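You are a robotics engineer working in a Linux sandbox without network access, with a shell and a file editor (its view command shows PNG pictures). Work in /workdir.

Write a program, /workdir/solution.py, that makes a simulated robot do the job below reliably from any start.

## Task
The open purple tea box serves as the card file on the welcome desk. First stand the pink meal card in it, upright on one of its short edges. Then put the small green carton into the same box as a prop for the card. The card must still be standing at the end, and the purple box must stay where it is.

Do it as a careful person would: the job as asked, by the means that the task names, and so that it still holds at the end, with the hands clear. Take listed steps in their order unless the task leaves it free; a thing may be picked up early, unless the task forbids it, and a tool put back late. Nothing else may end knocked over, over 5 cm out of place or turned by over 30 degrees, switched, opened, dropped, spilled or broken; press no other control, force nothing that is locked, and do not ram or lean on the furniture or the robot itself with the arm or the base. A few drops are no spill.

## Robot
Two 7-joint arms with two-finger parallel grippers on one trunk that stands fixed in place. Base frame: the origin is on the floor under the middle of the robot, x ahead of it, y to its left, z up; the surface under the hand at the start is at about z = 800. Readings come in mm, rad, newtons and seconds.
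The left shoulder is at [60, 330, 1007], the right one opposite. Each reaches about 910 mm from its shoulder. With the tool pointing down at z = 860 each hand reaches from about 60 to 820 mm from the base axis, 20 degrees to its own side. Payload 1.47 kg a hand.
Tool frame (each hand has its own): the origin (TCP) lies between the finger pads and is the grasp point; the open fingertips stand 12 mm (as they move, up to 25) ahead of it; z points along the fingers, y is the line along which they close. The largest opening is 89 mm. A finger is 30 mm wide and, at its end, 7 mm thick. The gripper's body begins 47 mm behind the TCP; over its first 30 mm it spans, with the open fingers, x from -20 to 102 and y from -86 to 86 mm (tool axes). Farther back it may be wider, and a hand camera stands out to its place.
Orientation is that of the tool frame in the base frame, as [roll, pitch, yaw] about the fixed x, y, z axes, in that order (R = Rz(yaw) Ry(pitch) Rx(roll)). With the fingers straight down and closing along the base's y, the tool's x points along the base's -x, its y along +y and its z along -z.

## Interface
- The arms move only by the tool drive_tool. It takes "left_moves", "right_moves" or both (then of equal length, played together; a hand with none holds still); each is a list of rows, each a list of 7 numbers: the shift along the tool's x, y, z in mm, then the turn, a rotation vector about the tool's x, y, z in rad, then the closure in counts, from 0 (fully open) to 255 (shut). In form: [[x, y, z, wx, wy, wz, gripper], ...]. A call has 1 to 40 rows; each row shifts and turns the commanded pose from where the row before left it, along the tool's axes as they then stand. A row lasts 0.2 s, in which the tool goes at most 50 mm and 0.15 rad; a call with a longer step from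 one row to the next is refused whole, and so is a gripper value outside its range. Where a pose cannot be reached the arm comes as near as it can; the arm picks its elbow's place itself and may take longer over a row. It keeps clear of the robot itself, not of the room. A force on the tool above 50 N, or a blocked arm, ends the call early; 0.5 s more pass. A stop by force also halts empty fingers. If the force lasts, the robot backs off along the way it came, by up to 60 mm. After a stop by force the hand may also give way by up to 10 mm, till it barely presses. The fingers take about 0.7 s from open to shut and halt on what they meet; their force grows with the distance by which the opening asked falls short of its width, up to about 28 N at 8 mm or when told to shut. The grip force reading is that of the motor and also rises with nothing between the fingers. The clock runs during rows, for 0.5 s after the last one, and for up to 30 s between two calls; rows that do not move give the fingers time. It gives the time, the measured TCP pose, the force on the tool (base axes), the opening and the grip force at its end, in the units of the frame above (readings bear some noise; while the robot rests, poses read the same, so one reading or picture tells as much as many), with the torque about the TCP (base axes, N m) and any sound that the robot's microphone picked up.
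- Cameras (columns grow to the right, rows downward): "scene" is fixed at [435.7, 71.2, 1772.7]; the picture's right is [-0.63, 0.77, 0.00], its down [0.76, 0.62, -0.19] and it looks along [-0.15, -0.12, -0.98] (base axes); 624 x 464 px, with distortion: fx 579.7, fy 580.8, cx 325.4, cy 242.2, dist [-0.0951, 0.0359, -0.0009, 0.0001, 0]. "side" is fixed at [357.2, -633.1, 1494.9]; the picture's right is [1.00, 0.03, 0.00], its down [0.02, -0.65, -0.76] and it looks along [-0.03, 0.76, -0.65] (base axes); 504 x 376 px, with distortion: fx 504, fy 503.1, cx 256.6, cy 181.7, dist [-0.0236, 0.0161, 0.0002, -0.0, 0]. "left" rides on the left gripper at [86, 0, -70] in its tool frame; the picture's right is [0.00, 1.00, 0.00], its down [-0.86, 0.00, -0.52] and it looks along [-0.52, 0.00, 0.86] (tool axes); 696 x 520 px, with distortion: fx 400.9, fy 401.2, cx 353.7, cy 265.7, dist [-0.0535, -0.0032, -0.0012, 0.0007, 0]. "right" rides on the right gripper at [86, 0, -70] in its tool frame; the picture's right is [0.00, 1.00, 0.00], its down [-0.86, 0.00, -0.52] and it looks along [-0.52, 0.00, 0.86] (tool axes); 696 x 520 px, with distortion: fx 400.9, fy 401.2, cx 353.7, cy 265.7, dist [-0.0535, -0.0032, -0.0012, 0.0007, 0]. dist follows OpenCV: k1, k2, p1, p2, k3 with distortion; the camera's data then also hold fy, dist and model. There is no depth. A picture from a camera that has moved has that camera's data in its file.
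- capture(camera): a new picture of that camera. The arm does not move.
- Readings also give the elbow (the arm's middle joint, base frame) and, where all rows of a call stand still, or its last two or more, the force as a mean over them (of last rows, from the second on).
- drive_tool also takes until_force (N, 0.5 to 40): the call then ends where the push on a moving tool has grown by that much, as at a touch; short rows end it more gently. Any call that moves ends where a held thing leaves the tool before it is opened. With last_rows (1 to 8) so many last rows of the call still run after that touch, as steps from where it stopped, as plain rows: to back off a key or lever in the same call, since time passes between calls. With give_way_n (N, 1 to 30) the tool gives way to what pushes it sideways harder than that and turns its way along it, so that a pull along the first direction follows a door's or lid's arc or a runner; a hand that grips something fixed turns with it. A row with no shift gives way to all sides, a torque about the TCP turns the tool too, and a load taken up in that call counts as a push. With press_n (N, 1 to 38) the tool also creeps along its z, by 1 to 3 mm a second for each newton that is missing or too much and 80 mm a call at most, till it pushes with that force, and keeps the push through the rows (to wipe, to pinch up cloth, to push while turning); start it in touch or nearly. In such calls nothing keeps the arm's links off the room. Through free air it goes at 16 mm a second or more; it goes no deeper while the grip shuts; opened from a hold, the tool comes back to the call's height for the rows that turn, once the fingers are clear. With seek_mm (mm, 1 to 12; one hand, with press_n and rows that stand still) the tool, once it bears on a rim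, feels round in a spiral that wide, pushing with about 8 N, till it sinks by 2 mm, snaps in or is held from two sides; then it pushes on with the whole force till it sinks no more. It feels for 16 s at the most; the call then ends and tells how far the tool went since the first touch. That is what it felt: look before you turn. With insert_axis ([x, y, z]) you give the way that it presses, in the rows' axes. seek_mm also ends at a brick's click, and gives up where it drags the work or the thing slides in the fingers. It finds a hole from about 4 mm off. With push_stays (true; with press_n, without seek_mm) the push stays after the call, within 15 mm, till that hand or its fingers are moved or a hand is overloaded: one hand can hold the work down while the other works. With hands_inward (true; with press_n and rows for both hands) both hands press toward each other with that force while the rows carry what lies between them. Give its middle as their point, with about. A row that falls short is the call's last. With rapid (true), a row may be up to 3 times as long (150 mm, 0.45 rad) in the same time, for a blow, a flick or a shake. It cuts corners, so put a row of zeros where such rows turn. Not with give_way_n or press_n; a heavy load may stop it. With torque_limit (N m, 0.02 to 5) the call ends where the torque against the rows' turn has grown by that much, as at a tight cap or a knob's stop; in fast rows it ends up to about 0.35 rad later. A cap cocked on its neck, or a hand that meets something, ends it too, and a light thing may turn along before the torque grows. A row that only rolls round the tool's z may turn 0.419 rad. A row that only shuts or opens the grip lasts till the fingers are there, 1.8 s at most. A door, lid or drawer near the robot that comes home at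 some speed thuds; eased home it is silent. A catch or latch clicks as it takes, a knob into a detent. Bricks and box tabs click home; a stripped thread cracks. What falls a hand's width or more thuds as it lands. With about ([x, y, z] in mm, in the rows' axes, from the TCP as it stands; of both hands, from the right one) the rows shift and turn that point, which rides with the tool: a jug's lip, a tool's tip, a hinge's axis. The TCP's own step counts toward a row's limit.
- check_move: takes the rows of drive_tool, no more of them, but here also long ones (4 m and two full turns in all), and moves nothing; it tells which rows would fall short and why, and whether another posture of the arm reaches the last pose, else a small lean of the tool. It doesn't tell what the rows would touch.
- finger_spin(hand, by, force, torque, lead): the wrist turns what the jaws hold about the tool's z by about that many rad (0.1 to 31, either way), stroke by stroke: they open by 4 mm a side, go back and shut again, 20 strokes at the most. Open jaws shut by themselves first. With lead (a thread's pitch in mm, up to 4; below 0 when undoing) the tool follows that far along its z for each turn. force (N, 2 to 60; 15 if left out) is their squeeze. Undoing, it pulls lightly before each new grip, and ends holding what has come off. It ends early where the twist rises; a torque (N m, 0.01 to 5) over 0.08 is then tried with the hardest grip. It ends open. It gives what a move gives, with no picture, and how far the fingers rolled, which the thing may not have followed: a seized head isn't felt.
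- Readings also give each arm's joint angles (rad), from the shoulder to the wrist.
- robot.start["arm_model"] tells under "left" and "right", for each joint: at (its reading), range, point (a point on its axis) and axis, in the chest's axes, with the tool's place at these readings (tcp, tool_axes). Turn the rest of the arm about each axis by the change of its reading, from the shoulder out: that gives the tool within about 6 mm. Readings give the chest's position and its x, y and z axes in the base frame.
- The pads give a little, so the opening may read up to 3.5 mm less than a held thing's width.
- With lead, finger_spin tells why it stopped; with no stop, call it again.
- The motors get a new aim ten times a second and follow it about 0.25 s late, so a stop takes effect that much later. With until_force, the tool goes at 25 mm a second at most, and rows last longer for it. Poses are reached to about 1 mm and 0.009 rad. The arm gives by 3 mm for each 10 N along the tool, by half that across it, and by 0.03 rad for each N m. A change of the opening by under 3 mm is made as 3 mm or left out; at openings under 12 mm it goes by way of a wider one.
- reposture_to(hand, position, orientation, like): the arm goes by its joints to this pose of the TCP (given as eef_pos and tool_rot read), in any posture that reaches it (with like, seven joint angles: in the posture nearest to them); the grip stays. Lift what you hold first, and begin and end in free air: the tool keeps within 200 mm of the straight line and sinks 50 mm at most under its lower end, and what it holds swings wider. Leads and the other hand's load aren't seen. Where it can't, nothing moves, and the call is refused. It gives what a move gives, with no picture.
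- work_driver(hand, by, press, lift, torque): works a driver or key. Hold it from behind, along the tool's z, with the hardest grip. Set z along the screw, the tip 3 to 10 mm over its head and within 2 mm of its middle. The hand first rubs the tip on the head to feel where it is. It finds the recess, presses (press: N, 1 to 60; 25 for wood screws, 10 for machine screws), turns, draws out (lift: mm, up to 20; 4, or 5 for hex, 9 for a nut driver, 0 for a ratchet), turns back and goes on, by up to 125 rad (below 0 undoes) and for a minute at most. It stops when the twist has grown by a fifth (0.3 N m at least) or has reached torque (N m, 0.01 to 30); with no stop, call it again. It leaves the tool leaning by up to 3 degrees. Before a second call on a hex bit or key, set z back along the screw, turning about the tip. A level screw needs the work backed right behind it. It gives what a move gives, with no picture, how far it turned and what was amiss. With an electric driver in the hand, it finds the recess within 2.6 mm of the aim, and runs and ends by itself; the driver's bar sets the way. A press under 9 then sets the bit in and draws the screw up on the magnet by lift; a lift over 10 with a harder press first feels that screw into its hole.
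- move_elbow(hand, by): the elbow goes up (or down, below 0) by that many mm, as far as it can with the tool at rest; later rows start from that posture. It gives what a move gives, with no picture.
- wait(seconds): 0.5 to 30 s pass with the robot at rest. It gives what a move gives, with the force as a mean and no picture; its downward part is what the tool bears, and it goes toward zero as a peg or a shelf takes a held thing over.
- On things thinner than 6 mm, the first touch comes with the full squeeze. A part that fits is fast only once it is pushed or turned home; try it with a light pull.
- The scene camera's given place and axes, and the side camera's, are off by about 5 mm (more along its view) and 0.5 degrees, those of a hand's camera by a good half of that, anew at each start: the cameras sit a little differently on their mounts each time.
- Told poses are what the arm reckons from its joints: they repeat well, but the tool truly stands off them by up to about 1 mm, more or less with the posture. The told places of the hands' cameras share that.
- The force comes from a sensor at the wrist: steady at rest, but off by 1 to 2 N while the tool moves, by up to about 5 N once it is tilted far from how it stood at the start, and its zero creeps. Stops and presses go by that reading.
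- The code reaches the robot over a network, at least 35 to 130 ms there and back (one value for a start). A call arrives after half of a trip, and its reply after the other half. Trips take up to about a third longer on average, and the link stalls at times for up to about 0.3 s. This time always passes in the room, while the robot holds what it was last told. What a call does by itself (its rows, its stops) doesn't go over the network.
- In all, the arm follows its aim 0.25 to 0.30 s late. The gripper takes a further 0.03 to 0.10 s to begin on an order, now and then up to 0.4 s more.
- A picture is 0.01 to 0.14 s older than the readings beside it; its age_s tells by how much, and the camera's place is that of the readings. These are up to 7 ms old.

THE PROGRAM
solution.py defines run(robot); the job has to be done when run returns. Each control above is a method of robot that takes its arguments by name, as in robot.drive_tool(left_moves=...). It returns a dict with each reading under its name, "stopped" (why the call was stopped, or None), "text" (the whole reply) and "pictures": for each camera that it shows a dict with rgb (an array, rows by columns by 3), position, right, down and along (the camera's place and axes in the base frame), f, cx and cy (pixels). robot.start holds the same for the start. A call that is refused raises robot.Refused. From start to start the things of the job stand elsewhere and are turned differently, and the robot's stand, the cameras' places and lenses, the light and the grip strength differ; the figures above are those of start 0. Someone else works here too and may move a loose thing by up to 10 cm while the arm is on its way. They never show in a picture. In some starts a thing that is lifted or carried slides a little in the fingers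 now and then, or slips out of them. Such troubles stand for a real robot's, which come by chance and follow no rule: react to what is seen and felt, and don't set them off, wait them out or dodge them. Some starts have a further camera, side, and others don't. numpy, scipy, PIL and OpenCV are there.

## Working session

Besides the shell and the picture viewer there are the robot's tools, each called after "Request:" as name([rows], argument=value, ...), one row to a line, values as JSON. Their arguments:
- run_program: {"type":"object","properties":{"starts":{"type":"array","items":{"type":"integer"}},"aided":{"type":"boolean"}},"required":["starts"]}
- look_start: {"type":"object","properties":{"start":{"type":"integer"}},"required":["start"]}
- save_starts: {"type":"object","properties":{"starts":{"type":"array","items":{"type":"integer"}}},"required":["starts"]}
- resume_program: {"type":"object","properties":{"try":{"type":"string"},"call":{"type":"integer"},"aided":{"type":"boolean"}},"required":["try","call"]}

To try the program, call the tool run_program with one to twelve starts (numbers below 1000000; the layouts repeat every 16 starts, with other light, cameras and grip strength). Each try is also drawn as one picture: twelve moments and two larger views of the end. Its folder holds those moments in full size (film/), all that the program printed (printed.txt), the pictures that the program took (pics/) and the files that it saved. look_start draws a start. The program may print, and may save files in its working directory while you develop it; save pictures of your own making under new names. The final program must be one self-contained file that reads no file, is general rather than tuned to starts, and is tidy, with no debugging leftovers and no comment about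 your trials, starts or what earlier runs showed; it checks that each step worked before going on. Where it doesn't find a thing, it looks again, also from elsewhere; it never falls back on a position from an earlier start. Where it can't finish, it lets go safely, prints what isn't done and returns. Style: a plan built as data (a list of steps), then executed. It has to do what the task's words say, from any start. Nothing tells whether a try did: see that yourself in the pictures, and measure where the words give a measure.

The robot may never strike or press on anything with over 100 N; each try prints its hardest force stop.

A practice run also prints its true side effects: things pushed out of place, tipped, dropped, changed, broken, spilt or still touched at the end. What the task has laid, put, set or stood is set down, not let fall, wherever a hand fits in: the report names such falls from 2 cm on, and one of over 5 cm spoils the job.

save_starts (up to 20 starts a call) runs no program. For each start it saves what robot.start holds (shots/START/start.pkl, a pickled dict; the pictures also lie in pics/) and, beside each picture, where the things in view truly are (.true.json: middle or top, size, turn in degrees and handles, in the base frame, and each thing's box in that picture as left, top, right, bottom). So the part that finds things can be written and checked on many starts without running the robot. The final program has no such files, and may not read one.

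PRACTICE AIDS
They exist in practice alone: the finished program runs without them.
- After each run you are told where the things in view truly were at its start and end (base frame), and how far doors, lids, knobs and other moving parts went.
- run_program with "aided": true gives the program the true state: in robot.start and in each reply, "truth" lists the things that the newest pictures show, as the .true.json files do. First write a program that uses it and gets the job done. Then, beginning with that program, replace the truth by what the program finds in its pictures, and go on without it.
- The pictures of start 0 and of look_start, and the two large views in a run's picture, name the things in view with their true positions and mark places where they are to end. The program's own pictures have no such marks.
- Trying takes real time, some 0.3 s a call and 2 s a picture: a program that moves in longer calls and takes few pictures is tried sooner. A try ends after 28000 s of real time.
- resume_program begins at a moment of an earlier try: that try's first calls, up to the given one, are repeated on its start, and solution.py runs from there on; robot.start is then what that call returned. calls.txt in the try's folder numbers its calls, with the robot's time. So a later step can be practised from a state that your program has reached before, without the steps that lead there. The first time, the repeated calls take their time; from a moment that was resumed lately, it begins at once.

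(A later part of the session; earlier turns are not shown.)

```bash
cd /workdir && ls && wc -l src/*.py && cat build.sh && cat src/a_head.py
```

```text
__pycache__
build.sh
cal.pkl
data.py
e1.py
e2.py
e3.py
e4.py
e5.py
e6.py
e7.py
e8.py
ed.py
geo.py
k1.py
k2.py
kin.py
lg.sh
mv.py
off.py
old_d1.py
p1.py
p2.py
pc.py
pics
res.py
runs
shots
sm.py
solution.py
src
src_v1
start0
t.py
t1.py
t10.py
t11.py
t12.py
t13.py
t2.py
t3.py
t4.py
t5.py
t6.py
t7.py
t8.py
t9.py
truth.py
v0.py
v1.py
v2.py
v3.py
v4.py
v5.py
v6.py
v7.py
xlib.py
  143 src/a_head.py
  385 src/b_vision.py
  215 src/c_hand.py
  266 src/d_plan.py
  447 src/e_job.py
   56 src/f_run.py
  108 src/z_debug.py
 1620 total
#!/bin/sh
cd /workdir
cat src/a_head.py src/b_vision.py src/c_hand.py src/d_plan.py src/e_job.py src/f_run.py > solution.py
[ "$1" = final ] || cat src/z_debug.py >> solution.py
python -m py_compile solution.py && wc -l solution.py
"""Stands the meal card in the tea box and puts the green carton beside it as a prop.

Lengths are in mm, angles in rad, forces in N. Poses are 4 x 4 matrices in the base frame.
"""
import copy
import itertools
from typing import Callable, NamedTuple

import cv2
import numpy as np
from scipy import ndimage
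from scipy.optimize import least_squares, minimize
from scipy.spatial.transform import Rotation

X, Y, Z = np.eye(3)
DEGREE = np.pi / 180

DESK = 800.0
MAX_OPENING = 88.8
EMPTY_HEIGHT, CARD_HEIGHT = DESK + 205, DESK + 226  # of the TCP, at which a hand passes over everything
HOPELESS = -500.0  # the merit of a way that the arm cannot go


class Thing(NamedTuple):
    name: str
    colour: str
    size: tuple
    outline: tuple  # the size by which it shows, less its rounded edges


CARD = Thing("card", "pink", (127.0, 76.0, 2.0), (127.0, 76.0, 2.0))
BOX = Thing("box", "purple", (140.0, 66.0, 78.0), (132.0, 58.0, 75.0))
CARTON = Thing("carton", "green", (88.0, 24.0, 72.0), (85.0, 21.0, 70.0))

# The box's bright rim, from the box's middle. It lies off centre, since one long wall leans in.
RIM_X, RIM_Y, RIM_Z = (-63.4, 62.3), (-23.3, 28.0), 40.3
EDGE_STEP = 3  # between the points at which edges are looked for

# The room in the box, from the box's middle.
END_WALL, SIDE_WALL, FLOOR, BRIM = 60.5, 27.3, -36.0, 39.0

# The card is slid under the fingertips until it juts out over the desk's edge, and is taken there.
SHIFT_LEAD, TURN_LEAD = 1.04, 1.19  # the fingertips' motion over that of the card, which lags
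LEDGE = 12.0  # how far its middle stays inside the edge
PICK_ANGLE = 34 * DEGREE  # the least by which the hand must point outward to keep its wrist off the robot
PICK_ANGLE_SLACK = 9 * DEGREE  # by which the card's long axis may differ from that
PICK_SLOPE, PICK_OPENING = 12 * DEGREE, 36.0
CARD_REACH = 124.0  # from the TCP to the held card's foot

# The card stands toward one end of the box and leans on a long wall; the carton blocks its foot.
CARD_ALONG, CARD_ASIDE, CARD_LEAN = 18.5, 17.0, 6 * DEGREE
CARTON_DEPTH = 12.0  # of the grip, since only the fingers' thin tips fit into the box beside the carton
TIP_DEPTH = 7.5  # how far the fingertips may go under the rim
CARTON_SQUEEZE = (3.0, 0.0, -4.0)  # the openings, less its width, by which the fingers close gently on the carton


class Trouble(Exception):
    """A step did not work out; it may be tried again."""


# ---------------------------------------------------------------- geometry

def pose(position=(0, 0, 0), axes=np.eye(3)):
    matrix = np.eye(4)
    matrix[:3, :3], matrix[:3, 3] = axes, position
    return matrix


def shift(x=0.0, y=0.0, z=0.0):
    return pose((x, y, z))


def turn(axis, angle):
    return pose(axes=Rotation.from_rotvec(axis * angle).as_matrix())


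def nudge(six):
    return pose(six[:3], Rotation.from_rotvec(six[3:]).as_matrix())


def inverse(matrix):
    return pose(-matrix[:3, :3].T @ matrix[:3, 3], matrix[:3, :3].T)


def apply(matrix, points):
    return np.asarray(points, float) @ matrix[:3, :3].T + matrix[:3, 3]


def rotation_between(a, b):
    """The rotation vector, in base axes, that takes pose a's axes to pose b's."""
    return Rotation.from_matrix(b[:3, :3] @ a[:3, :3].T).as_rotvec()


def apart(a, b):
    """Distance and angle between two poses."""
    return np.linalg.norm(a[:3, 3] - b[:3, 3]), np.linalg.norm(rotation_between(a, b))


def close(a, b, distance, angle):
    return np.all(np.less(apart(a, b), (distance, angle)))


def heading(matrix):
    return np.arctan2(matrix[1, 0], matrix[0, 0])


def wrap(angle, period=2 * np.pi):
    return (angle + period / 2) % period - period / 2


def level(position, yaw):
    return pose(position) @ turn(Z, yaw)


def raised(matrix, height):
    return shift(z=max(0.0, height - matrix[2, 3])) @ matrix


def pointing_down(position, yaw):
    """A tool pose with the fingers down; the hand's camera looks toward yaw."""
    return level(position, yaw) @ turn(Y, np.pi)


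def part_way(a, b, part, long_way=False):
    rotation = rotation_between(a, b)
    if long_way:
        rotation *= 1 - 2 * np.pi / np.linalg.norm(rotation)
    return pose(a[:3, 3] + part * (b - a)[:3, 3], Rotation.from_rotvec(part * rotation).as_matrix() @ a[:3, :3])


def between(a, b, step, swing, long_way=False):
    """The poses that lead from a to b in even steps of at most step and swing."""
    distance, angle = apart(a, b)
    count = int(np.ceil(max(distance / step, (2 * np.pi - angle if long_way else angle) / swing, 1)))
    return [part_way(a, b, (index + 1) / count, long_way) for index in range(count)]


def lattice(xs, ys, zs):
    return np.array(list(itertools.product(xs, ys, zs)), float)


def corners(size):
    return lattice(*[(-side / 2, side / 2) for side in size])
```

```bash
cd /workdir && cat src/b_vision.py
```

```text
# ---------------------------------------------------------------- seeing

def sample(image, pixels):
    """The image's values at these pixels, and zero outside it."""
    flat = np.float32(pixels).reshape(-1, 1, 2)
    parts = np.split(flat, range(30000, len(flat), 30000))
    values = np.concatenate([cv2.remap(image, part, None, cv2.INTER_LINEAR) for part in parts])
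    return values.reshape(pixels.shape[:-1] + image.shape[2:])


def square(side):
    return np.ones((side, side), np.uint8)


class View:
    """A picture with its camera, and masks of the colours that matter in it."""

    def __init__(self, picture, error=np.eye(4)):
        axes = np.column_stack([picture[name] for name in ("right", "down", "along")])
        self.camera = pose(picture["position"], axes) @ error
        self.focal = np.array([picture["f"], picture.get("fy", picture["f"])])
        self.middle = np.array([picture["cx"], picture["cy"]])
        self.dist = np.array(picture.get("dist", np.zeros(5)), float)
        self.rgb = cv2.GaussianBlur(np.float32(picture["rgb"]), (0, 0), 0.7)
        brightness = np.log(self.rgb.mean(axis=-1) + 6)
        self.detail = cv2.GaussianBlur(brightness, (0, 0), 1.2) - cv2.GaussianBlur(brightness, (0, 0), 3.5)
        logs = np.log(cv2.GaussianBlur(self.rgb, (0, 0), 0.8) + 6)
        red, blue, light = logs[..., 0] - logs[..., 1], logs[..., 2] - logs[..., 1], logs.mean(axis=-1)
        pink = (red > 0.22) & (blue > -0.06) & (red + blue > 0.3) & (blue < 0.7 * red) & (light > 3.3)
        self.colours = {
            "pink": cv2.morphologyEx(np.uint8(pink), cv2.MORPH_OPEN, square(5)),
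            "purple": np.uint8((red > 0.25) & (blue > 0.3) & (blue > 0.7 * red)),
            "green": np.uint8((red < -0.06) & (blue < -0.12) & (red + blue < -0.3) & (light > 2.6)),
            "wood": self.desk_colour(red + 1j * blue, light),
        }

    def desk_colour(self, tint, light):
        """A mask of what has the tint and lightness that prevail on the desk."""
        spots = self.project(lattice(np.arange(300, 700, 10), np.arange(-400, 400, 10), [DESK]))
        usual = sample(np.dstack([tint.real, tint.imag, light]), spots)
        usual = usual[(usual[:, 0] > 0.15) & (usual[:, 1] < -0.1)]
        if len(usual) < 30:
            return np.zeros(light.shape, np.uint8)
        red, blue, usual_light = np.median(usual, axis=0)
        ratio = tint / (red + 1j * blue)
        like = (ratio.real > 0.62) & (ratio.real < 1.6) & (np.abs(ratio.imag) < 0.18)
        return cv2.medianBlur(np.uint8(like & (np.abs(light - usual_light + 0.1) < 0.7)), 5)

    def corrected(self, error):
        twin = copy.copy(self)
        twin.camera = self.camera @ error
        return twin

    def project(self, points, error=np.eye(4)):
        local = apply(inverse(self.camera @ error), points)
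        x, y = np.moveaxis(local[..., :2] / np.maximum(local[..., 2:], 1e-3), -1, 0)
        k1, k2, p1, p2, k3 = self.dist
        r2 = np.minimum(x * x + y * y, 2.0)
        gain = 1 + r2 * (k1 + r2 * (k2 + r2 * k3))
        bent = np.stack([x * gain + 2 * p1 * x * y + p2 * (r2 + 2 * x * x),
                         y * gain + 2 * p2 * x * y + p1 * (r2 + 2 * y * y)], axis=-1)
        return np.clip(bent * self.focal + self.middle, -5000, 5000)

    def on_level(self, pixels, height):
        """Where the rays through these pixels meet a level plane."""
        bent = ((np.asarray(pixels, float) - self.middle) / self.focal).reshape(-1, 1, 2)
        straight = cv2.undistortPoints(bent, np.eye(3), self.dist).reshape(-1, 2)
        rays = np.c_[straight, np.ones(len(straight))] @ self.camera[:3, :3].T
        return self.camera[:3, 3] + rays * (height - self.camera[2, 3]) / np.minimum(rays[:, 2:], -1e-3)

    def shows(self, colour, points):
        return sample(self.colours[colour], self.project(points)) > 0


def outline(thing, eye):
    """Points on the edges that bound a thing as seen from eye, and their edges' directions.

    The carton's ends bear white labels, so the edges of an end that is in view are left out.
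    """
    half, found = np.array(thing.outline) / 2, []
    for along, a, b in ((0, 1, 2), (1, 0, 2), (2, 0, 1)):
        for side_a, side_b in itertools.product((-1, 1), repeat=2):
            sees_a, sees_b = side_a * eye[a] > half[a], side_b * eye[b] > half[b]
            if sees_a != sees_b and not (thing is CARTON and a == 0 and sees_a):
                for run in np.arange(4 - half[along], half[along] - 3.9, EDGE_STEP):
                    point = np.zeros(3)
                    point[[along, a, b]] = run, side_a * half[a], side_b * half[b]
                    found.append((point, np.eye(3)[along]))
    return np.array(found).transpose(1, 0, 2)


def rim():
    """Points on the box's rim, and its directions there."""
    sides = lattice(np.arange(-54, 55, EDGE_STEP), RIM_Y, [RIM_Z])
    ends = lattice(RIM_X, np.arange(-16, 21, EDGE_STEP), [RIM_Z])
    return np.r_[sides, ends], np.array([X] * len(sides) + [Y] * len(ends))


def match_edges(view, thing, place, reach, above):
    """Looks across those of a thing's edges that lie above a height, up to reach pixels off, for where they show.

    The box shows by its rim, a thin bright line; the others by where their colour ends.
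    Gives the edge points that were found, their directions, and the normals and pixels in the picture.
    """
    points, directions = rim() if thing is BOX else outline(thing, apply(inverse(place), view.camera[:3, 3]))
    spots = view.project(apply(place, points))
    tangents = view.project(apply(place, points + directions)) - spots
    normals = tangents[:, ::-1] * (1, -1) / (np.linalg.norm(tangents, axis=1, keepdims=True) + 1e-9)
    normals *= np.sign(np.sum((spots - spots.mean(axis=0)) * normals, axis=1))[:, None]
    lines = spots[:, None] + np.arange(-reach - 5, reach + 5.1, 0.5)[:, None] * normals[:, None]

    def ahead(values, pixels):
        return np.roll(values, -int(2 * pixels), axis=1)
    rgb = sample(view.rgb, lines)
    inside = sample(np.ones_like(view.colours["wood"]), lines) > 0
    if thing is BOX:
        light = np.log(rgb.mean(axis=-1) + 6)
        strength = (light - np.maximum(ahead(light, 3.5), ahead(light, -3.5))) / 0.1
    else:
        own = sample(view.colours[thing.colour], lines) > 0
        change = np.linalg.norm(ahead(rgb, 1) - ahead(rgb, -1), axis=-1)
        strength = change / 8 * ((ahead(own, -3) | ahead(own, -5)) & ~ahead(own, 4))
    strength = strength * (ahead(inside, 4) & ahead(inside, -4))
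    rows, best = np.arange(len(lines)), 10 + np.argmax(strength[:, 10:-10], axis=1)
    before, peak, after = (strength[rows, best + step] for step in (-1, 0, 1))
    part = np.clip((after - before) / np.maximum(4 * peak - 2 * before - 2 * after, 1e-6), -0.5, 0.5)
    pixels = lines[rows, best] + 0.5 * part[:, None] * normals
    found = (peak > 1) & (peak >= before) & (peak >= after) & (apply(place, points)[:, 2] > above)
    return points[found], directions[found], normals[found], pixels[found]


class Fit(NamedTuple):
    place: np.ndarray
    camera_error: np.ndarray
    support: np.ndarray  # mm of well-matched edge, by view and by the thing's axis that it runs along

    @property
    def sound(self):
        """Every view backs the fit, and edges of two directions pin it down."""
        return self.support.sum(axis=1).min() >= 60 and np.sort(self.support.sum(axis=0))[1] >= 9


def fit(views, thing, place, freedom=None, camera_freedom=np.zeros(6), reaches=(14, 8, 5, 3), above=0.0):
    """Fits a thing's pose to its edges and, where that is left free, the views' common camera error.

    A freedom holds the expected errors of a pose along and about its own axes.
    Without one the thing may slide and turn on the desk.
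    """
    up = np.abs(place[2, :3]).round()
    spread = np.r_[np.r_[10 * (1 - up), 0.15 * up] if freedom is None else freedom, camera_freedom]
    free = spread > 0

    def unpack(guess):
        twelve = np.zeros(12)
        twelve[free] = guess * spread[free]
        return place @ nudge(twelve[:6]), nudge(twelve[6:])

    def misses(guess):
        trial, error = unpack(guess)
        return [np.sum((view.project(apply(trial, points), error) - pixels) * normals, axis=1)
                for view, (points, _, normals, pixels) in zip(views, matches)]

    def costs(guess):
        miss = np.concatenate(misses(guess)) / slack
        return np.r_[0.5 * slack * np.sign(miss) * np.sqrt(np.log1p(miss ** 2)), guess]

    guess = np.zeros(free.sum())
    for reach in reaches:
        trial, error = unpack(guess)
        matches = [match_edges(view.corrected(error), thing, trial, reach, above) for view in views]
        slack = max(reach / 4, 0.7 if thing is CARD else 2.0)
        guess = least_squares(costs, guess, max_nfev=20).x
    support = [EDGE_STEP * match[1][np.abs(miss) < 1 + 0.7 * slack].sum(axis=0)
               for match, miss in zip(matches, misses(guess))]
    return Fit(*unpack(guess), np.array(support))


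def best_fit(fits):
    """The pose of the best backed of some fits, or None if none is sound."""
    sound = [one for one in fits if one.sound]
    return max(sound, key=lambda one: one.support.sum()).place if sound else None


def patch(view, thing):
    """The hull of the largest patch of a thing's colour over the desk, or None."""
    own = view.colours[thing.colour]
    gap = int(10 * view.focal[0] / (view.camera[2, 3] - DESK)) | 1
    count, labels = cv2.connectedComponents(cv2.morphologyEx(own, cv2.MORPH_CLOSE, square(gap)))
    areas = np.bincount(labels[own > 0], minlength=count)
    for label in np.argsort(-areas)[:4]:
        if areas[label] > 40:
            hull = cv2.convexHull(cv2.findNonZero(np.uint8(labels == label))).reshape(-1, 2)
            spots = view.on_level(hull, DESK + thing.size[2] / 2)[:, :2]
            x, y = spots.mean(axis=0)
            if 200 < x < 800 and abs(y) < 600 and max(cv2.minAreaRect(np.float32(spots))[1]) > 45:
                return np.float32(hull)
    return None


def whereabouts(view, thing):
    """Roughly where a thing is, by its colour alone, or None."""
    hull = patch(view, thing)
    if hull is None:
        return None
    return view.on_level(cv2.minAreaRect(hull)[0], DESK + thing.size[2] / 2)[0]


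def likeness(view, hull, thing, place, hidden=0.0):
    """How well a thing at this place would cover a patch: their overlap over their union.

    Of what the thing covers beyond the patch, a share may be put down to its being hidden.
    """
    points = corners(thing.outline)
    if thing is BOX:
        facing = apply(inverse(place), view.camera[:3, 3])[:2] / points[:, :2]
        points = points[(facing >= min(1, facing.max())).any(axis=1)]
    shape = cv2.convexHull(np.float32(view.project(apply(place, points))))
    common = cv2.intersectConvexConvex(shape, hull)[0]
    return common / (cv2.contourArea(hull) + (1 - hidden) * (cv2.contourArea(shape) - common) + 1e-6)


def descend(cost, guess, step, tolerance):
    """The least cost near a guess, and where it lies."""
    simplex = guess + step * np.eye(len(guess) + 1, len(guess))
    best = minimize(cost, guess, method="Nelder-Mead",
                    options={"initial_simplex": simplex, "xatol": tolerance, "fatol": 0.002})
    return best.fun, best.x


def leans(card):
    return abs(card[2, 2]) < np.cos(3 * DEGREE)


def stands(card):
    return abs(card[2, 0]) > np.sin(42 * DEGREE)


def leaning_cards(views, hulls, middle):
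    """Likely poses of a card that touches the desk and leans on something."""
    def leaning(change):
        place = turn(Z, change[2]) @ turn(Y, change[3]) @ turn(Z, change[4])
        return shift(*middle[:2] + 60 * change[:2], DESK + np.abs(place[2, :3]) @ CARD.size / 2) @ place

    def unlikeness(change):
        return -np.mean([likeness(view, hull, CARD, leaning(change), 0.7) for view, hull in zip(views, hulls)])
    starts = lattice(np.arange(8) * np.pi / 4, (0.5, 1.2), (0, 0.7, np.pi / 2, -0.7))
    guesses = sorted((descend(unlikeness, np.r_[0, 0, start], 0.3, 0.02) for start in starts), key=lambda one: one[0])
    return [leaning(change) for _, change in guesses[:12]]


def find_resting(views, thing):
    """The pose of a thing that rests on the desk, found with no first guess, or None."""
    hulls = [patch(view, thing) for view in views]
    if any(hull is None for hull in hulls):
        return None
    middle = np.mean([whereabouts(view, thing) for view in views], axis=0)
    faces = [np.eye(4)] + [turn(X, np.pi / 2), turn(Y, np.pi / 2)] * (thing is CARTON)
    guesses = []
    for face, yaw in itertools.product(faces, np.arange(6) * np.pi / 6):
        def resting(change):
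            height = DESK + np.abs(face[2, :3]) @ thing.size / 2
            return level((*middle[:2] + 20 * change[:2], height), yaw + 0.3 * change[2]) @ face

        def unlikeness(change):
            return -np.mean([likeness(view, hull, thing, resting(change)) for view, hull in zip(views, hulls)])
        cost, change = descend(unlikeness, np.zeros(3), 1.0, 0.03)
        guesses.append((cost, resting(change)))
    place = min(guesses, key=lambda guess: guess[0])[1]
    starts = lattice((0,), (0, -6, 6), (0, -0.15, 0.15, -0.3, 0.3)) if thing is BOX else [(0, 0, 0)]
    fits = [fit(views, thing, place @ level((x, y, 0), swing)) for x, y, swing in starts]
    if thing is CARD and len(views) > 1 and fits[0].support.sum(axis=1).min() < 250:
        loose = [fit(views, CARD, guess, (4, 4, 4, 0.06, 0.06, 0.06)) for guess in leaning_cards(views, hulls, middle)]
        fits += [one for one in loose if leans(one.place) and one.support.sum() > 1.2 * fits[0].support.sum()]
    return best_fit(fits)


def right_way_round(view, box):
    """Of the two box poses that share a rim, the one whose leaning wall shows from straight above."""
    other = box @ shift(sum(RIM_X), sum(RIM_Y)) @ turn(Z, np.pi)
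    strip = lattice(np.arange(-40, 41, 4), RIM_Y[0] - np.arange(1.5, 6), [RIM_Z])
    return max((box, other), key=lambda place: view.shows("purple", apply(place, strip)).mean())


def stance(box, card):
    """A standing card's foot and its upward direction, in the box's frame."""
    local = inverse(box) @ card
    up = local[:3, 0] * np.sign(local[2, 0])
    return local[:3, 3] - up * CARD.size[0] / 2, up


def standing_cards(box):
    """Poses in which a card may stand in the box, leaning on a long wall."""
    upright = pose((0, 0, CARD.size[0] / 2), np.column_stack([Z, X, Y]))
    for along, aside, lean in lattice(np.arange(-21, 22, 3), np.arange(-30, 25, 3), (1, -1)):
        slope = np.arctan2(SIDE_WALL - 1 - aside, BRIM - FLOOR)
        yield box @ shift(along, lean * aside, FLOOR) @ turn(X, -lean * slope) @ upright


def find_standing_card(views, box):
    """The pose of the card if it stands in the box, else None. Only its part above the brim counts."""
    heights, widths = np.arange(22, 62, 3), np.arange(-35, 36, 5)
    face, around = lattice(heights, widths, [0]), np.r_[lattice(heights, (-42, 42), [0]), lattice([68], widths, [0])]

    def pinkness(card, points):
        return np.mean([view.shows("pink", apply(card, points)) for view in views])
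    guesses = sorted(standing_cards(box), key=lambda card: pinkness(card, around) - pinkness(card, face))[:3]
    facing = [view for view in views if abs(apply(inverse(guesses[0]), view.camera[:3, 3])[2]) > 30] or views
    freedom, brim = (1, 8, 2, 0.06, 0.08, 0.015), box[2, 3] + BRIM
    fits = [fit(facing, CARD, guess, freedom, reaches=(12, 7, 3), above=brim + 4) for guess in guesses]
    return best_fit(one for one in fits if pinkness(one.place, face) > 0.4)


def find_desk_edge(view):
    """The desk's front edge as a pose, x pointing across the desk, from a view toward the robot; or None."""
    xs, ys = np.arange(150, 450, 0.5), view.camera[1, 3] + np.arange(-200, 201, 4)
    grid = lattice(xs, ys, [DESK]).reshape(len(xs), len(ys), 3)
    pixels = view.project(grid)
    wood, rgb = sample(view.colours["wood"], pixels) > 0, sample(view.rgb, pixels)
    found = []
    for column, y in enumerate(ys):
        runs = np.flatnonzero(np.convolve(wood[:, column], np.ones(30), "valid") == 30)
        if len(runs) and runs[0] > 12 and rgb[runs[0] - 12, column].any():
            near = np.arange(runs[0] - 8, runs[0] + 7)
            change = np.linalg.norm(rgb[near + 1, column] - rgb[near - 1, column], axis=-1)
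            if change.max() > 10:
                found.append((y, xs[near[np.argmax(change)]]))
    if len(found) < 20:
        return None
    y, x = np.array(found).T
    lines = [(slope, offset) for slope in np.arange(-0.1, 0.101, 0.01) for offset in np.unique((x - slope * y).round())]
    agree = max((np.abs(x - slope * y - offset) < 2 for slope, offset in lines), key=np.sum)
    if agree.sum() < 20:
        return None
    slope, offset = np.polyfit(y[agree], x[agree], 1)
    return level((offset, 0, DESK), -np.arctan(slope))


def swivel(angle, forward=0.0, down=0.0):
    """How a held thing has slipped between the pads, in the tool's frame."""
    pads = shift(z=15)
    return shift(forward, 0, down) @ pads @ turn(Y, angle) @ inverse(pads)


def card_slip(view, tool):
    """How the held card has swivelled, or None if it is not there.

    Its own hand's camera sees it edge on, as a thin line that ends at the corner of its foot.
    """
    magenta = view.rgb @ np.float32((1, -2, 1))
    around_corner = lattice([CARD.size[1] / 2], np.arange(-4.5, 4.6, 0.5), CARD_REACH + np.arange(-19.5, 20))
    scores = {}
    for angle in np.arange(-25, 25, 0.25) * DEGREE:
        values = sample(magenta, view.project(apply(tool @ swivel(angle), around_corner))).reshape(-1, 40)
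        line = values[4:-4] - (values[:-8] + values[8:]) / 2
        scores[angle] = (line[:, :20].mean(axis=1) - line[:, 20:].mean(axis=1)).max()
    angle = max(scores, key=scores.get)
    return swivel(angle) if scores[angle] > 6 else None


class Skin:
    """The look of the held carton's top and near end, by which it is followed between the fingers."""

    def __init__(self, view, tool, length, height):
        top, end = fingertip(0) - CARTON_DEPTH + 1, 15 - 1.5
        across = np.arange(-7, 7.1, 1)
        self.faces = [lattice(np.arange(end - 3, end - length + 10, -1), across, [top]),
                      lattice([end], across, np.arange(top + 3, top + height - 6, 1))]
        self.height, self.looks = height, self.read(view, tool, np.eye(4))

    def read(self, view, tool, slip):
        looks = [sample(view.detail, view.project(apply(tool @ slip, face))) for face in self.faces]
        return [(look - look.mean()) / (np.linalg.norm(look - look.mean()) + 1e-6) for look in looks]

    def slip(self, view, tool):
        """How the carton has slipped since it was gripped, or None if it is not there."""
        def unlikeness(change):
            looks = self.read(view, tool, swivel(change[0] * DEGREE, *change[1:]))
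            return 0.01 * np.linalg.norm(change) - np.mean([now @ before for now, before in zip(looks, self.looks)])
        guess = np.zeros(3)
        if unlikeness(guess) > -0.8:
            guess = min(lattice(np.arange(-25, 26), (-4, 0, 4), np.arange(-4, 13)), key=unlikeness)
        cost, change = descend(unlikeness, guess, 0.5, 0.1)
        return swivel(change[0] * DEGREE, *change[1:]) if cost < -0.5 else None
```

```bash
cd /workdir && cat src/c_hand.py src/d_plan.py
```

```text
# ---------------------------------------------------------------- moving

def fingertip(opening):
    """How far the fingertips stand ahead of the TCP."""
    return 25.4 - 13 * (max(opening - 20, 0) / 69) ** 2


def hand_points(opening):
    """Points on the fingers, their knuckles, the palm and the camera, in the tool's frame."""
    def pair(half):
        return -half, half
    tip = fingertip(opening)
    return np.r_[lattice((-15, 0, 15), pair(opening / 2 + 7), [tip]),
                 lattice((-15, 0, 15), pair(opening / 2 + 14), (tip - 10, tip - 25)),
                 lattice((-15, 0, 15), pair(opening / 2 + 28), [-28]),
                 lattice((-20, 0, 20), np.linspace(*pair(opening / 2 + 42), 9), [-47]),
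                 lattice(pair(42), (-35, 0, 35), [-70]),
                 lattice((70, 86, 102), (-18, 0, 18), (-47, -80))]


class Link:
    """Calls the robot and keeps its newest readings."""

    def __init__(self, robot):
        self.robot, self.readings = robot, robot.start

    def call(self, control, **arguments):
        try:
            reply = getattr(self.robot, control)(**arguments)
        except self.robot.Refused as refusal:
            raise Trouble(f"{control} was refused: {refusal}") from None
        if "left_eef_pos" in reply:
            self.readings = reply
        return reply


class Hand:
    """One arm with its gripper and camera."""

    def __init__(self, link, name):
        self.link, self.name = link, name
        self.side = 1 if name == "left" else -1
        start = link.robot.start
        model = start["arm_model"][name]
        chest = pose(start["chest position"], np.array(start["chest axes"]).T)
        self.model_joints, self.joint_range = np.array(model["at"]), np.array(model["range"])
        self.joint_axes = np.array(model["axis"]) @ chest[:3, :3].T
        self.joint_axes /= np.linalg.norm(self.joint_axes, axis=1, keepdims=True)
        self.joint_points = apply(chest, model["point"])
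        self.model_tool = chest @ pose(model["tcp"], np.array(model["tool_axes"]).T)
        self.asked_pose, self.asked_opening = self.pose, MAX_OPENING
        self.camera_error = np.eye(4)
        self.load, self.carrying_height = None, EMPTY_HEIGHT

    def reading(self, name):
        return np.array(self.link.readings[f"{self.name}_{name}"], float)

    @property
    def pose(self):
        return pose(self.reading("eef_pos"), Rotation.from_euler("xyz", self.reading("tool_rot")).as_matrix())

    @property
    def yaw(self):
        return heading(self.pose) + np.pi

    @property
    def pinches(self):
        """Whether something keeps the fingers from closing as far as asked."""
        return self.reading("width") > self.asked_opening + 1

    @property
    def clear_height(self):
        return EMPTY_HEIGHT if self.load is None else self.carrying_height

    def distance(self, point):
        """How far a point lies from the shoulder, seen from above."""
        return np.linalg.norm((point - self.joint_points[1])[:2])

    def forward(self, joints):
        """The tool's pose and each joint's point and axis at these joint angles."""
        turns = Rotation.from_rotvec(self.joint_axes * (joints - self.model_joints)[:, None]).as_matrix()
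        chain, points, axes = np.eye(4), [], []
        for point, axis, rotation in zip(self.joint_points, self.joint_axes, turns):
            points.append(chain[:3, :3] @ point + chain[:3, 3])
            axes.append(chain[:3, :3] @ axis)
            chain = chain @ pose(point - rotation @ point, rotation)
        return chain @ self.model_tool, np.array(points), np.array(axes)

    def rehearse(self, path, joints=None):
        """Follows a path in thought, by the least joint motion, as the arm does.

        Gives the last joint angles and the ease of the path in rad: the least room to a joint's
        limit or to a stretched arm. It is below zero where the elbow sinks or a pose is missed.
        """
        def least_motion(columns):
            return columns.T @ np.linalg.solve(columns @ columns.T + 1e-3 * np.eye(6), miss)
        joints = self.reading("joint angles") if joints is None else joints
        low, high = self.joint_range.T
        ease = []
        for goal in path:
            free = np.ones(7, bool)
            for _ in range(12):
                tool, points, axes = self.forward(joints)
                miss = np.r_[(goal[:3, 3] - tool[:3, 3]) / 300, rotation_between(tool, goal)]
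                if np.linalg.norm(miss) < 3e-3:
                    break
                jacobian = np.vstack([np.cross(axes, tool[:3, 3] - points).T / 300, axes.T])
                wanted = joints + least_motion(jacobian)
                free &= (low < wanted) & (wanted < high)
                change = least_motion(jacobian * free)
                joints = joints + change * min(1, 0.3 / np.abs(change).max())
            else:
                return joints, -9.0
            room = min(*(joints - low), *(high - joints), joints[3] - 0.45) if free.all() else 0.0
            ease.append(min(max(room, 0.0), (points[3, 2] - points[1, 2] - 40) / 200))
        return joints, min(ease[min(2, len(ease) - 1):])

    def route(self, goal, start=None, joints=None, step=40.0):
        """The path to a goal with its end joints and ease. High up, the wrist may roll the long way round."""
        def option(long_way):
            path = between(start, goal, step, 0.13, long_way)
            return path, *self.rehearse(path, joints)
        start = self.pose if start is None else start
        short = option(False)
        rotation = rotation_between(start, goal)
        high_up = min(start[2, 3], goal[2, 3]) > EMPTY_HEIGHT - 10
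        if short[2] < 0.1 and high_up and abs(rotation[2]) > 0.05 + np.linalg.norm(rotation[:2]):
            return max(short, option(True), key=lambda one: one[2])
        return short

    def ease(self, *goals):
        """The least ease on the way to the first of some poses, by way of the clear height, and through the rest."""
        start, joints, least = raised(self.pose, self.clear_height), None, np.inf
        for goal in (raised(goals[0], self.clear_height), *goals):
            _, joints, ease = self.route(goal, start, joints)
            start, least = goal, min(least, ease)
            if least < 0:
                break
        return least

    def rows(self, path):
        closure = 255 * (1 - self.asked_opening / MAX_OPENING)
        steps = [inverse(a) @ b for a, b in zip([self.asked_pose, *path], path)]
        return [[*map(float, step[:3, 3]), *map(float, rotation_between(np.eye(4), step)),
                 float(np.clip(closure, 0, 255))] for step in steps]

    def reaches(self, path):
        """Asks the robot whether it can follow a path without meeting itself."""
        thinned = path[::-int(np.ceil(len(path) / 40))][::-1]
        reply = self.link.call("check_move", **{f"{self.name}_moves": self.rows(thinned)})
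        return "fall short" not in reply["text"]

    def drive(self, path, **options):
        """Plays a path; gives the reason why it was stopped, or None.

        Rows count from the pose last asked for, which is reckoned here and drawn toward the readings.
        """
        rows, stopped = self.rows(path), None
        while rows and not stopped:
            stopped = self.link.call("drive_tool", **{f"{self.name}_moves": rows[:40]}, **options)["stopped"]
            rows = rows[40:]
        astray = stopped or not close(self.pose, path[-1], 2.5, 0.02)
        self.asked_pose = self.pose if astray else part_way(path[-1], self.pose, 0.25)
        if self.load is not None and not self.pinches:
            lost, self.load = self.load, None
            raise Trouble(f"the {lost.name} has slipped out of the {self.name} hand")
        return stopped

    def move(self, goal, step=40.0):
        """Moves through free air and makes sure that the hand arrives."""
        path, _, ease = self.route(goal, step=step)
        if ease < 0 or not self.reaches(path):
            raise Trouble(f"the {self.name} hand cannot get to {goal[:3, 3].round()}")
        stopped = self.drive(path)
        if not stopped and not close(self.pose, goal, 2.5, 0.02):
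            stopped = self.drive(between(self.pose, goal, 10, 0.05))
        if stopped or not close(self.pose, goal, 6, 0.05):
            raise Trouble(f"the {self.name} hand did not arrive: {stopped or 'it fell short'}")

    def feel(self, goal, force, step=3.0):
        """Moves gently toward a goal; tells whether something was touched on the way."""
        return bool(self.drive(between(self.pose, goal, step, 0.02), until_force=force))

    def grip(self, opening):
        self.asked_opening = opening
        self.drive([self.asked_pose] * 2)

    def take(self, thing, openings, carrying_height):
        """Closes the fingers on a thing, by way of these openings."""
        before = self.asked_opening
        for opening in openings:
            self.grip(opening)
        if not self.pinches or self.reading("width") > self.asked_opening + 7:
            self.grip(before)
            raise Trouble(f"the fingers did not get hold of the {thing.name}")
        self.load, self.carrying_height = thing, carrying_height

    def release(self, opening):
        self.load = None
        self.grip(opening)

    def rise(self, height=None, step=25.0):
        goal = raised(self.pose, height or self.clear_height)
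        if apart(self.pose, goal)[0] > 4:
            self.move(goal, step)

    def travel(self, goal, opening=MAX_OPENING):
        """Goes to a pose by way of the clear height, where an empty hand takes on the opening."""
        self.rise()
        if self.load is None:
            self.asked_opening = opening
        if goal[2, 3] < self.clear_height - 4:
            self.move(raised(goal, self.clear_height))
        self.move(goal)


# ---------------------------------------------------------------- choosing

class Room:
    """The free room over the desk: what some view sees through, less the things that count as solid."""

    CELL = 6.0
    CORNER = np.array([180.0, -480.0, DESK + 3])
    SHAPE = (112, 161, 40)

    def __init__(self, views, edge, places, solids):
        cells = self.CORNER + self.CELL * np.indices(self.SHAPE).reshape(3, -1).T
        blocked = np.ones(len(cells), bool)
        for view in views:
            explained = view.colours["wood"].copy()
            for thing, place in places.items():
                shape = view.project(apply(place, corners(np.add(thing.size, 14))))
                cv2.fillConvexPoly(explained, cv2.convexHull(np.int32(shape)), 1)
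            eye, doubtful = view.camera[:3, 3], cells[blocked]
            on_desk = eye + (doubtful - eye) * (eye[2] - DESK) / np.maximum(eye[2] - doubtful[:, 2:], 1)
            past_edge = (apply(inverse(edge), on_desk)[:, 0] < 10) & (doubtful[:, 2] < eye[2] - 60)
            blocked[blocked] = ~past_edge & (sample(explained, view.project(doubtful)) == 0)
        blocked &= apply(inverse(edge), cells)[:, 0] > 10
        blocked = ndimage.binary_opening(blocked.reshape(self.SHAPE), np.ones((2, 2, 1)))
        self.gaps = self.CELL * ndimage.distance_transform_edt(~blocked)
        for thing in set(solids) & set(places):
            outside = np.abs(apply(inverse(places[thing]), cells)) - np.array(thing.size) / 2
            distance = np.linalg.norm(np.maximum(outside, 0), axis=1) + np.minimum(outside.max(axis=1), 0)
            self.gaps = np.minimum(self.gaps, distance.reshape(self.SHAPE))

    def gap(self, points):
        """The room that is left around some points: the least over the last but one axis."""
        cells = np.moveaxis((points - self.CORNER) / self.CELL, -1, 0)
        return ndimage.map_coordinates(self.gaps, cells, order=1, mode="nearest").min(axis=-1)


def crowding(gap):
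    """A cost that sets in where a gap falls under 24 mm."""
    return (np.maximum(24 - gap, 0) / 5) ** 2


class Slide(NamedTuple):
    """The fingertips press on the card and take it along."""
    hand: Hand
    opening: float
    start: np.ndarray  # the tool's pose
    way: np.ndarray
    swing: float
    cost: float

    @property
    def end(self):
        """The tool's last pose. It goes a little farther than the card, which lags."""
        return level(self.start[:3, 3] + SHIFT_LEAD * self.way, TURN_LEAD * self.swing) @ pose(axes=self.start[:3, :3])


class SlidePlanner:
    """Finds the slides that bring the card to the desk's edge, turned for one hand to take it."""

    FACE = lattice(np.linspace(-63.5, 63.5, 9), np.linspace(-38, 38, 5), [2])
    YAWS = np.arange(0, 181, 45) * DEGREE

    def __init__(self, room, edge, hands, taker, spent):
        self.room, self.edge, self.hands, self.taker, self.spent = room, edge, hands, taker, spent
        self.stages = apply(edge, lattice((75, 100, 130), taker.side * np.arange(10, 260, 35), [1]))
        ledges = apply(edge, lattice([LEDGE], taker.side * np.arange(100, 205, 25), [1]))
        self.ledges = [ledge for ledge in ledges if self.untried(ledge, 20)]
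        self.points = {opening: hand_points(opening) for opening in (25.0, MAX_OPENING)}
        self.known = {}

    def swing(self, card):
        """The turn that the card still lacks."""
        return wrap(heading(self.edge) + self.taker.side * PICK_ANGLE - heading(card), np.pi)

    def untried(self, spot, radius):
        return all(np.linalg.norm(spot - other) > radius for other in self.spent)

    def ready(self, card):
        """Whether the card lies so that the arm can take it, and the lower finger stays off the desk."""
        finger = lattice((-15, 15), [-self.taker.side * PICK_OPENING / 2], [fingertip(PICK_OPENING)])
        juts = apply(inverse(self.edge) @ ledge_grip(card, self.taker), finger)[:, 0].max() < -4
        in_reach = 80 < self.taker.side * card[1, 3] < 225 and abs(self.swing(card)) < PICK_ANGLE_SLACK
        return juts and in_reach and self.untried(card[:3, 3], 10) and not leans(card)

    def slide(self, hand, card, yaw, goal, swing=0.0, offset=0.0):
        """A slide with its cost. Turning takes the open fingers, set along the card; shifting takes narrow ones.

        The fingers press on a spot that lies by an offset from the card's middle.
        """
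        opening = MAX_OPENING if swing else 25.0
        start = pointing_down(card[:3, 3] + offset + (1 + fingertip(opening)) * Z, yaw)
        way, parts = goal - card[:3, 3], np.linspace(0, 1, 9)[:, None]

        def swept(points):
            flat = (points[:, :2] - card[:2, 3]) @ (1, 1j) * np.exp(1j * swing * parts)
            return np.dstack([flat.real, flat.imag, points[:, 2] + 0 * parts]) + card[:3, 3] * (1, 1, 0) + \
                parts[..., None] * way
        body = swept(apply(start, self.points[opening]))
        on_desk = apply(inverse(self.edge), body[:, :6])[..., 0].min(axis=1) + 22
        gaps = np.min([self.room.gap(body), self.room.gap(swept(apply(card, self.FACE))) + 10, on_desk], axis=0)
        cost = 1 + (hand is not self.taker) + np.linalg.norm(way) / 150 + crowding(gaps).max() + crowding(gaps).mean()
        return Slide(hand, opening, start, way, swing, cost)

    def slides(self, card, goal, last):
        """The ways of taking the card to a goal: by a shift alone, or by a turn, which needs some shift to work."""
        swing, length = self.swing(card), np.linalg.norm(goal - card[:3, 3])
        for hand in self.hands:
            if max(hand.distance(card[:3, 3]), hand.distance(goal)) > 640:
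                continue
            if length > 3:
                for yaw in hand.side * self.YAWS:
                    yield self.slide(hand, card, yaw, goal, offset=13 * self.edge[:3, 0])
            if not last and abs(swing) > PICK_ANGLE_SLACK / 2:
                for turned, half_turns in itertools.product((swing, swing - np.sign(swing) * np.pi), range(-3, 3)):
                    yaw = heading(card) + (half_turns + 0.5) * np.pi
                    natural = all(-0.3 < hand.side * angle < 3.3 for angle in (yaw, yaw + TURN_LEAD * turned))
                    if natural and abs(turned) < 2.0 and length > 54 * abs(turned):
                        yield self.slide(hand, card, yaw, goal, turned)

    def drags(self, card):
        """The ways of drawing a leaning card downhill off its support, by a spot near its foot, with their costs."""
        fall = card[:2, 2] @ (1, 1j) / card[2, 2]
        spot = min(lattice((-42, 0, 42), (-16, 0, 16), [0]) @ card[:3, :3].T, key=lambda offset: offset[2])
        for hand, yaw, aside in itertools.product(self.hands, self.YAWS, (0, 0.7, -0.7, 1.4, -1.4)):
            goal = apply(level(card[:3, 3], np.angle(fall) + aside), 60 * X)
            one = self.slide(hand, card, hand.side * yaw, goal, offset=spot + 17 * abs(fall) * Z)
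            yield one.cost + abs(aside), one

    def options(self, card, allowed=3):
        """First slides with the cost of the whole way to the edge, the cheapest first."""
        if leans(card):
            return sorted(self.drags(card), key=lambda option: option[0])
        key = (allowed, *card[:2, 3].round(), round(self.swing(card), 2))
            options = []
            if abs(self.swing(card)) < PICK_ANGLE_SLACK - 1 * DEGREE:
                for goal in self.ledges:
                    lifting = self.room.gap(apply(level(goal + 45 * self.edge[:3, 0], heading(card)), self.FACE))
                    options += [(one.cost + crowding(lifting + 10), one) for one in self.slides(card, goal, True)]
            if allowed > 1 and min([cost for cost, _ in options], default=np.inf) > 3:
                for goal in self.stages:
                    for one in self.slides(card, goal, False):
                        rest = self.options(level(goal, heading(card) + one.swing), allowed - 1)
                        options += [(one.cost + cost, one) for cost, _ in rest[:1]]
            self.known[key] = sorted(options, key=lambda option: option[0])

    def cost(self, card):
        return 0 if self.ready(card) else min([cost for cost, _ in self.options(card)], default=99)


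def card_grip(card, hand, slope):
    """The tool's pose that holds a lying card by one end, lifted by a slope while its far edge stays down."""
    tool = pose((-CARD_REACH, 0, 0), np.column_stack([hand.side * Y, hand.side * Z, X]))
    return card @ shift(CARD.size[0] / 2) @ turn(Y, slope) @ tool


def ledge_grip(card, hand):
    """The grip on the card's jutting end. Where the card points too little outward, the grip is askew."""
    angle = wrap(heading(card), np.pi)
    return card_grip(level(card[:3, 3], angle), hand, PICK_SLOPE) @ swivel(max(PICK_ANGLE - hand.side * angle, 0))


def card_seat(slot, lean, yaw):
    """The tool's pose as it stands the card in the box. The slot is the box's pose with x toward the card's end."""
    foot = slot @ shift(CARD_ALONG, lean * CARD_ASIDE, FLOOR) @ turn(X, -lean * CARD_LEAN)
    return foot @ pointing_down((0, 0, CARD_REACH), yaw)


def card_entry(slot, lean, yaw):
    """The tool's pose with the card's foot over the middle of the box's mouth."""
    return slot @ shift(-10, -lean * CARD_ASIDE, BRIM - FLOOR + 24) @ inverse(slot) @ card_seat(slot, lean, yaw)


def lies_flat(carton):
    return abs(carton[2, 1]) > 0.5


def carton_height(carton):
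    """The height of the carton as it stands, on a long or a short narrow face."""
    return CARTON.size[0 if abs(carton[2, 0]) > 0.5 else 2]


def carton_length(height):
    return CARTON.size[0] + CARTON.size[2] - height


def carrying_height(height):
    """The TCP's height at which a carton this high passes over the standing card."""
    return DESK + CARD.size[0] + 20 + height - CARTON_DEPTH + fingertip(0)


def carton_grip(foot, height):
    """The tool's pose that holds a standing carton by the top of one end. The foot is the pose under that end."""
    return foot @ pointing_down((15, 0, height - CARTON_DEPTH + fingertip(0)), 0)


def carton_grips(carton):
    """The grips on the two ends of a carton that stands on the desk."""
    height, across = carton_height(carton), heading(carton @ turn(Z, np.pi / 2))
    return [carton_grip(level((*carton[:2, 3], DESK), across + quarter) @ shift(-carton_length(height) / 2), height)
            for quarter in (np.pi / 2, -np.pi / 2)]


def carton_seat(slot, height, along=-57.0, aside=0.0):
    """The tool's pose as it stands the carton in the box; it holds the end that is away from the card."""
    return carton_grip(slot @ shift(along, aside, FLOOR), height)


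def comfort(hand, room, opening, *poses):
    """How well a hand would get through some poses, by its joints and by the room around it at the last."""
    ease, gap = hand.ease(*poses), room.gap(apply(poses[-1], hand_points(opening)))
    return 30 * min(ease, 0.25) - crowding(gap) / 3 if ease >= 0 else HOPELESS


class CartonRoute(NamedTuple):
    merit: float
    hand: Hand
    end: int  # which of the carton's two grips
    direct: bool  # if not, the hand only brings the carton nearer for the other one


def carton_route(hands, room, carton, slot):
    """The best way of fetching the carton to the box."""
    seat, high, routes = carton_seat(slot, carton_height(carton)), carrying_height(carton_height(carton)), []
    placing = {hand: comfort(hand, room, 29, raised(seat, high), seat) for hand in hands}
    relay = max(placing.values()) - 20
    for hand, (end, grip) in itertools.product(hands, enumerate(carton_grips(carton))):
        taking = comfort(hand, room, 40, raised(grip, high), grip) - hand.distance(grip[:3, 3]) / 500
        routes.append(CartonRoute(taking + max(placing[hand], relay), hand, end, placing[hand] > relay))
    return max(routes, key=lambda route: route.merit)


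def slanted_grips(carton):
    """The grips across either end of a carton that lies flat, each with the foot that it is to stand on.

    The tool slants, so that a quarter turn about its closing line leaves it slanting the other way.
    """
    length, thickness, width = CARTON.size
    tips = shift(26 - length / 2, 0, 13.5) @ turn(Y, -np.pi / 4)
    grip = tips @ pointing_down((0, 0, fingertip(width)), np.pi)
    foot = shift(length / 2, 0, thickness / 2) @ turn(Y, -np.pi / 2)
    middles = [level((*carton[:2, 3], DESK), heading(carton) + half_turn) for half_turn in (0, np.pi)]
    return [(middle @ grip, middle @ foot) for middle in middles]


def free_spot(hand, hands, room, edge, hold):
    """The tool's pose that sets down what it holds on a free spot of the desk, in reach of both hands.

    The hold is the tool's pose as seen from the foot of what it holds.
    """
    around = lattice((-50, 0, 50), (-50, 0, 50), (10, 60))
    body = hand_points(MAX_OPENING)
    options = []
    for spot in apply(edge, lattice(np.arange(80, 261, 30), np.arange(-240, 241, 30), [0])):
        far = max(one.distance(spot) for one in hands)
        cost = crowding(room.gap(spot + around)) + max(far - 560, 0) / 20 + hand.distance(spot) / 500
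        for yaw in np.arange(8) * np.pi / 4:
            tool = level(spot, yaw) @ hold
            swing = apart(hand.pose, tool)[1]
            options.append((cost + crowding(room.gap(apply(tool, body))) + swing / 10, tool))
    for _, tool in sorted(options, key=lambda option: option[0])[:60]:
        if hand.ease(tool) > 0.15:
            return tool
    raise Trouble("there is no free spot on the desk")
```

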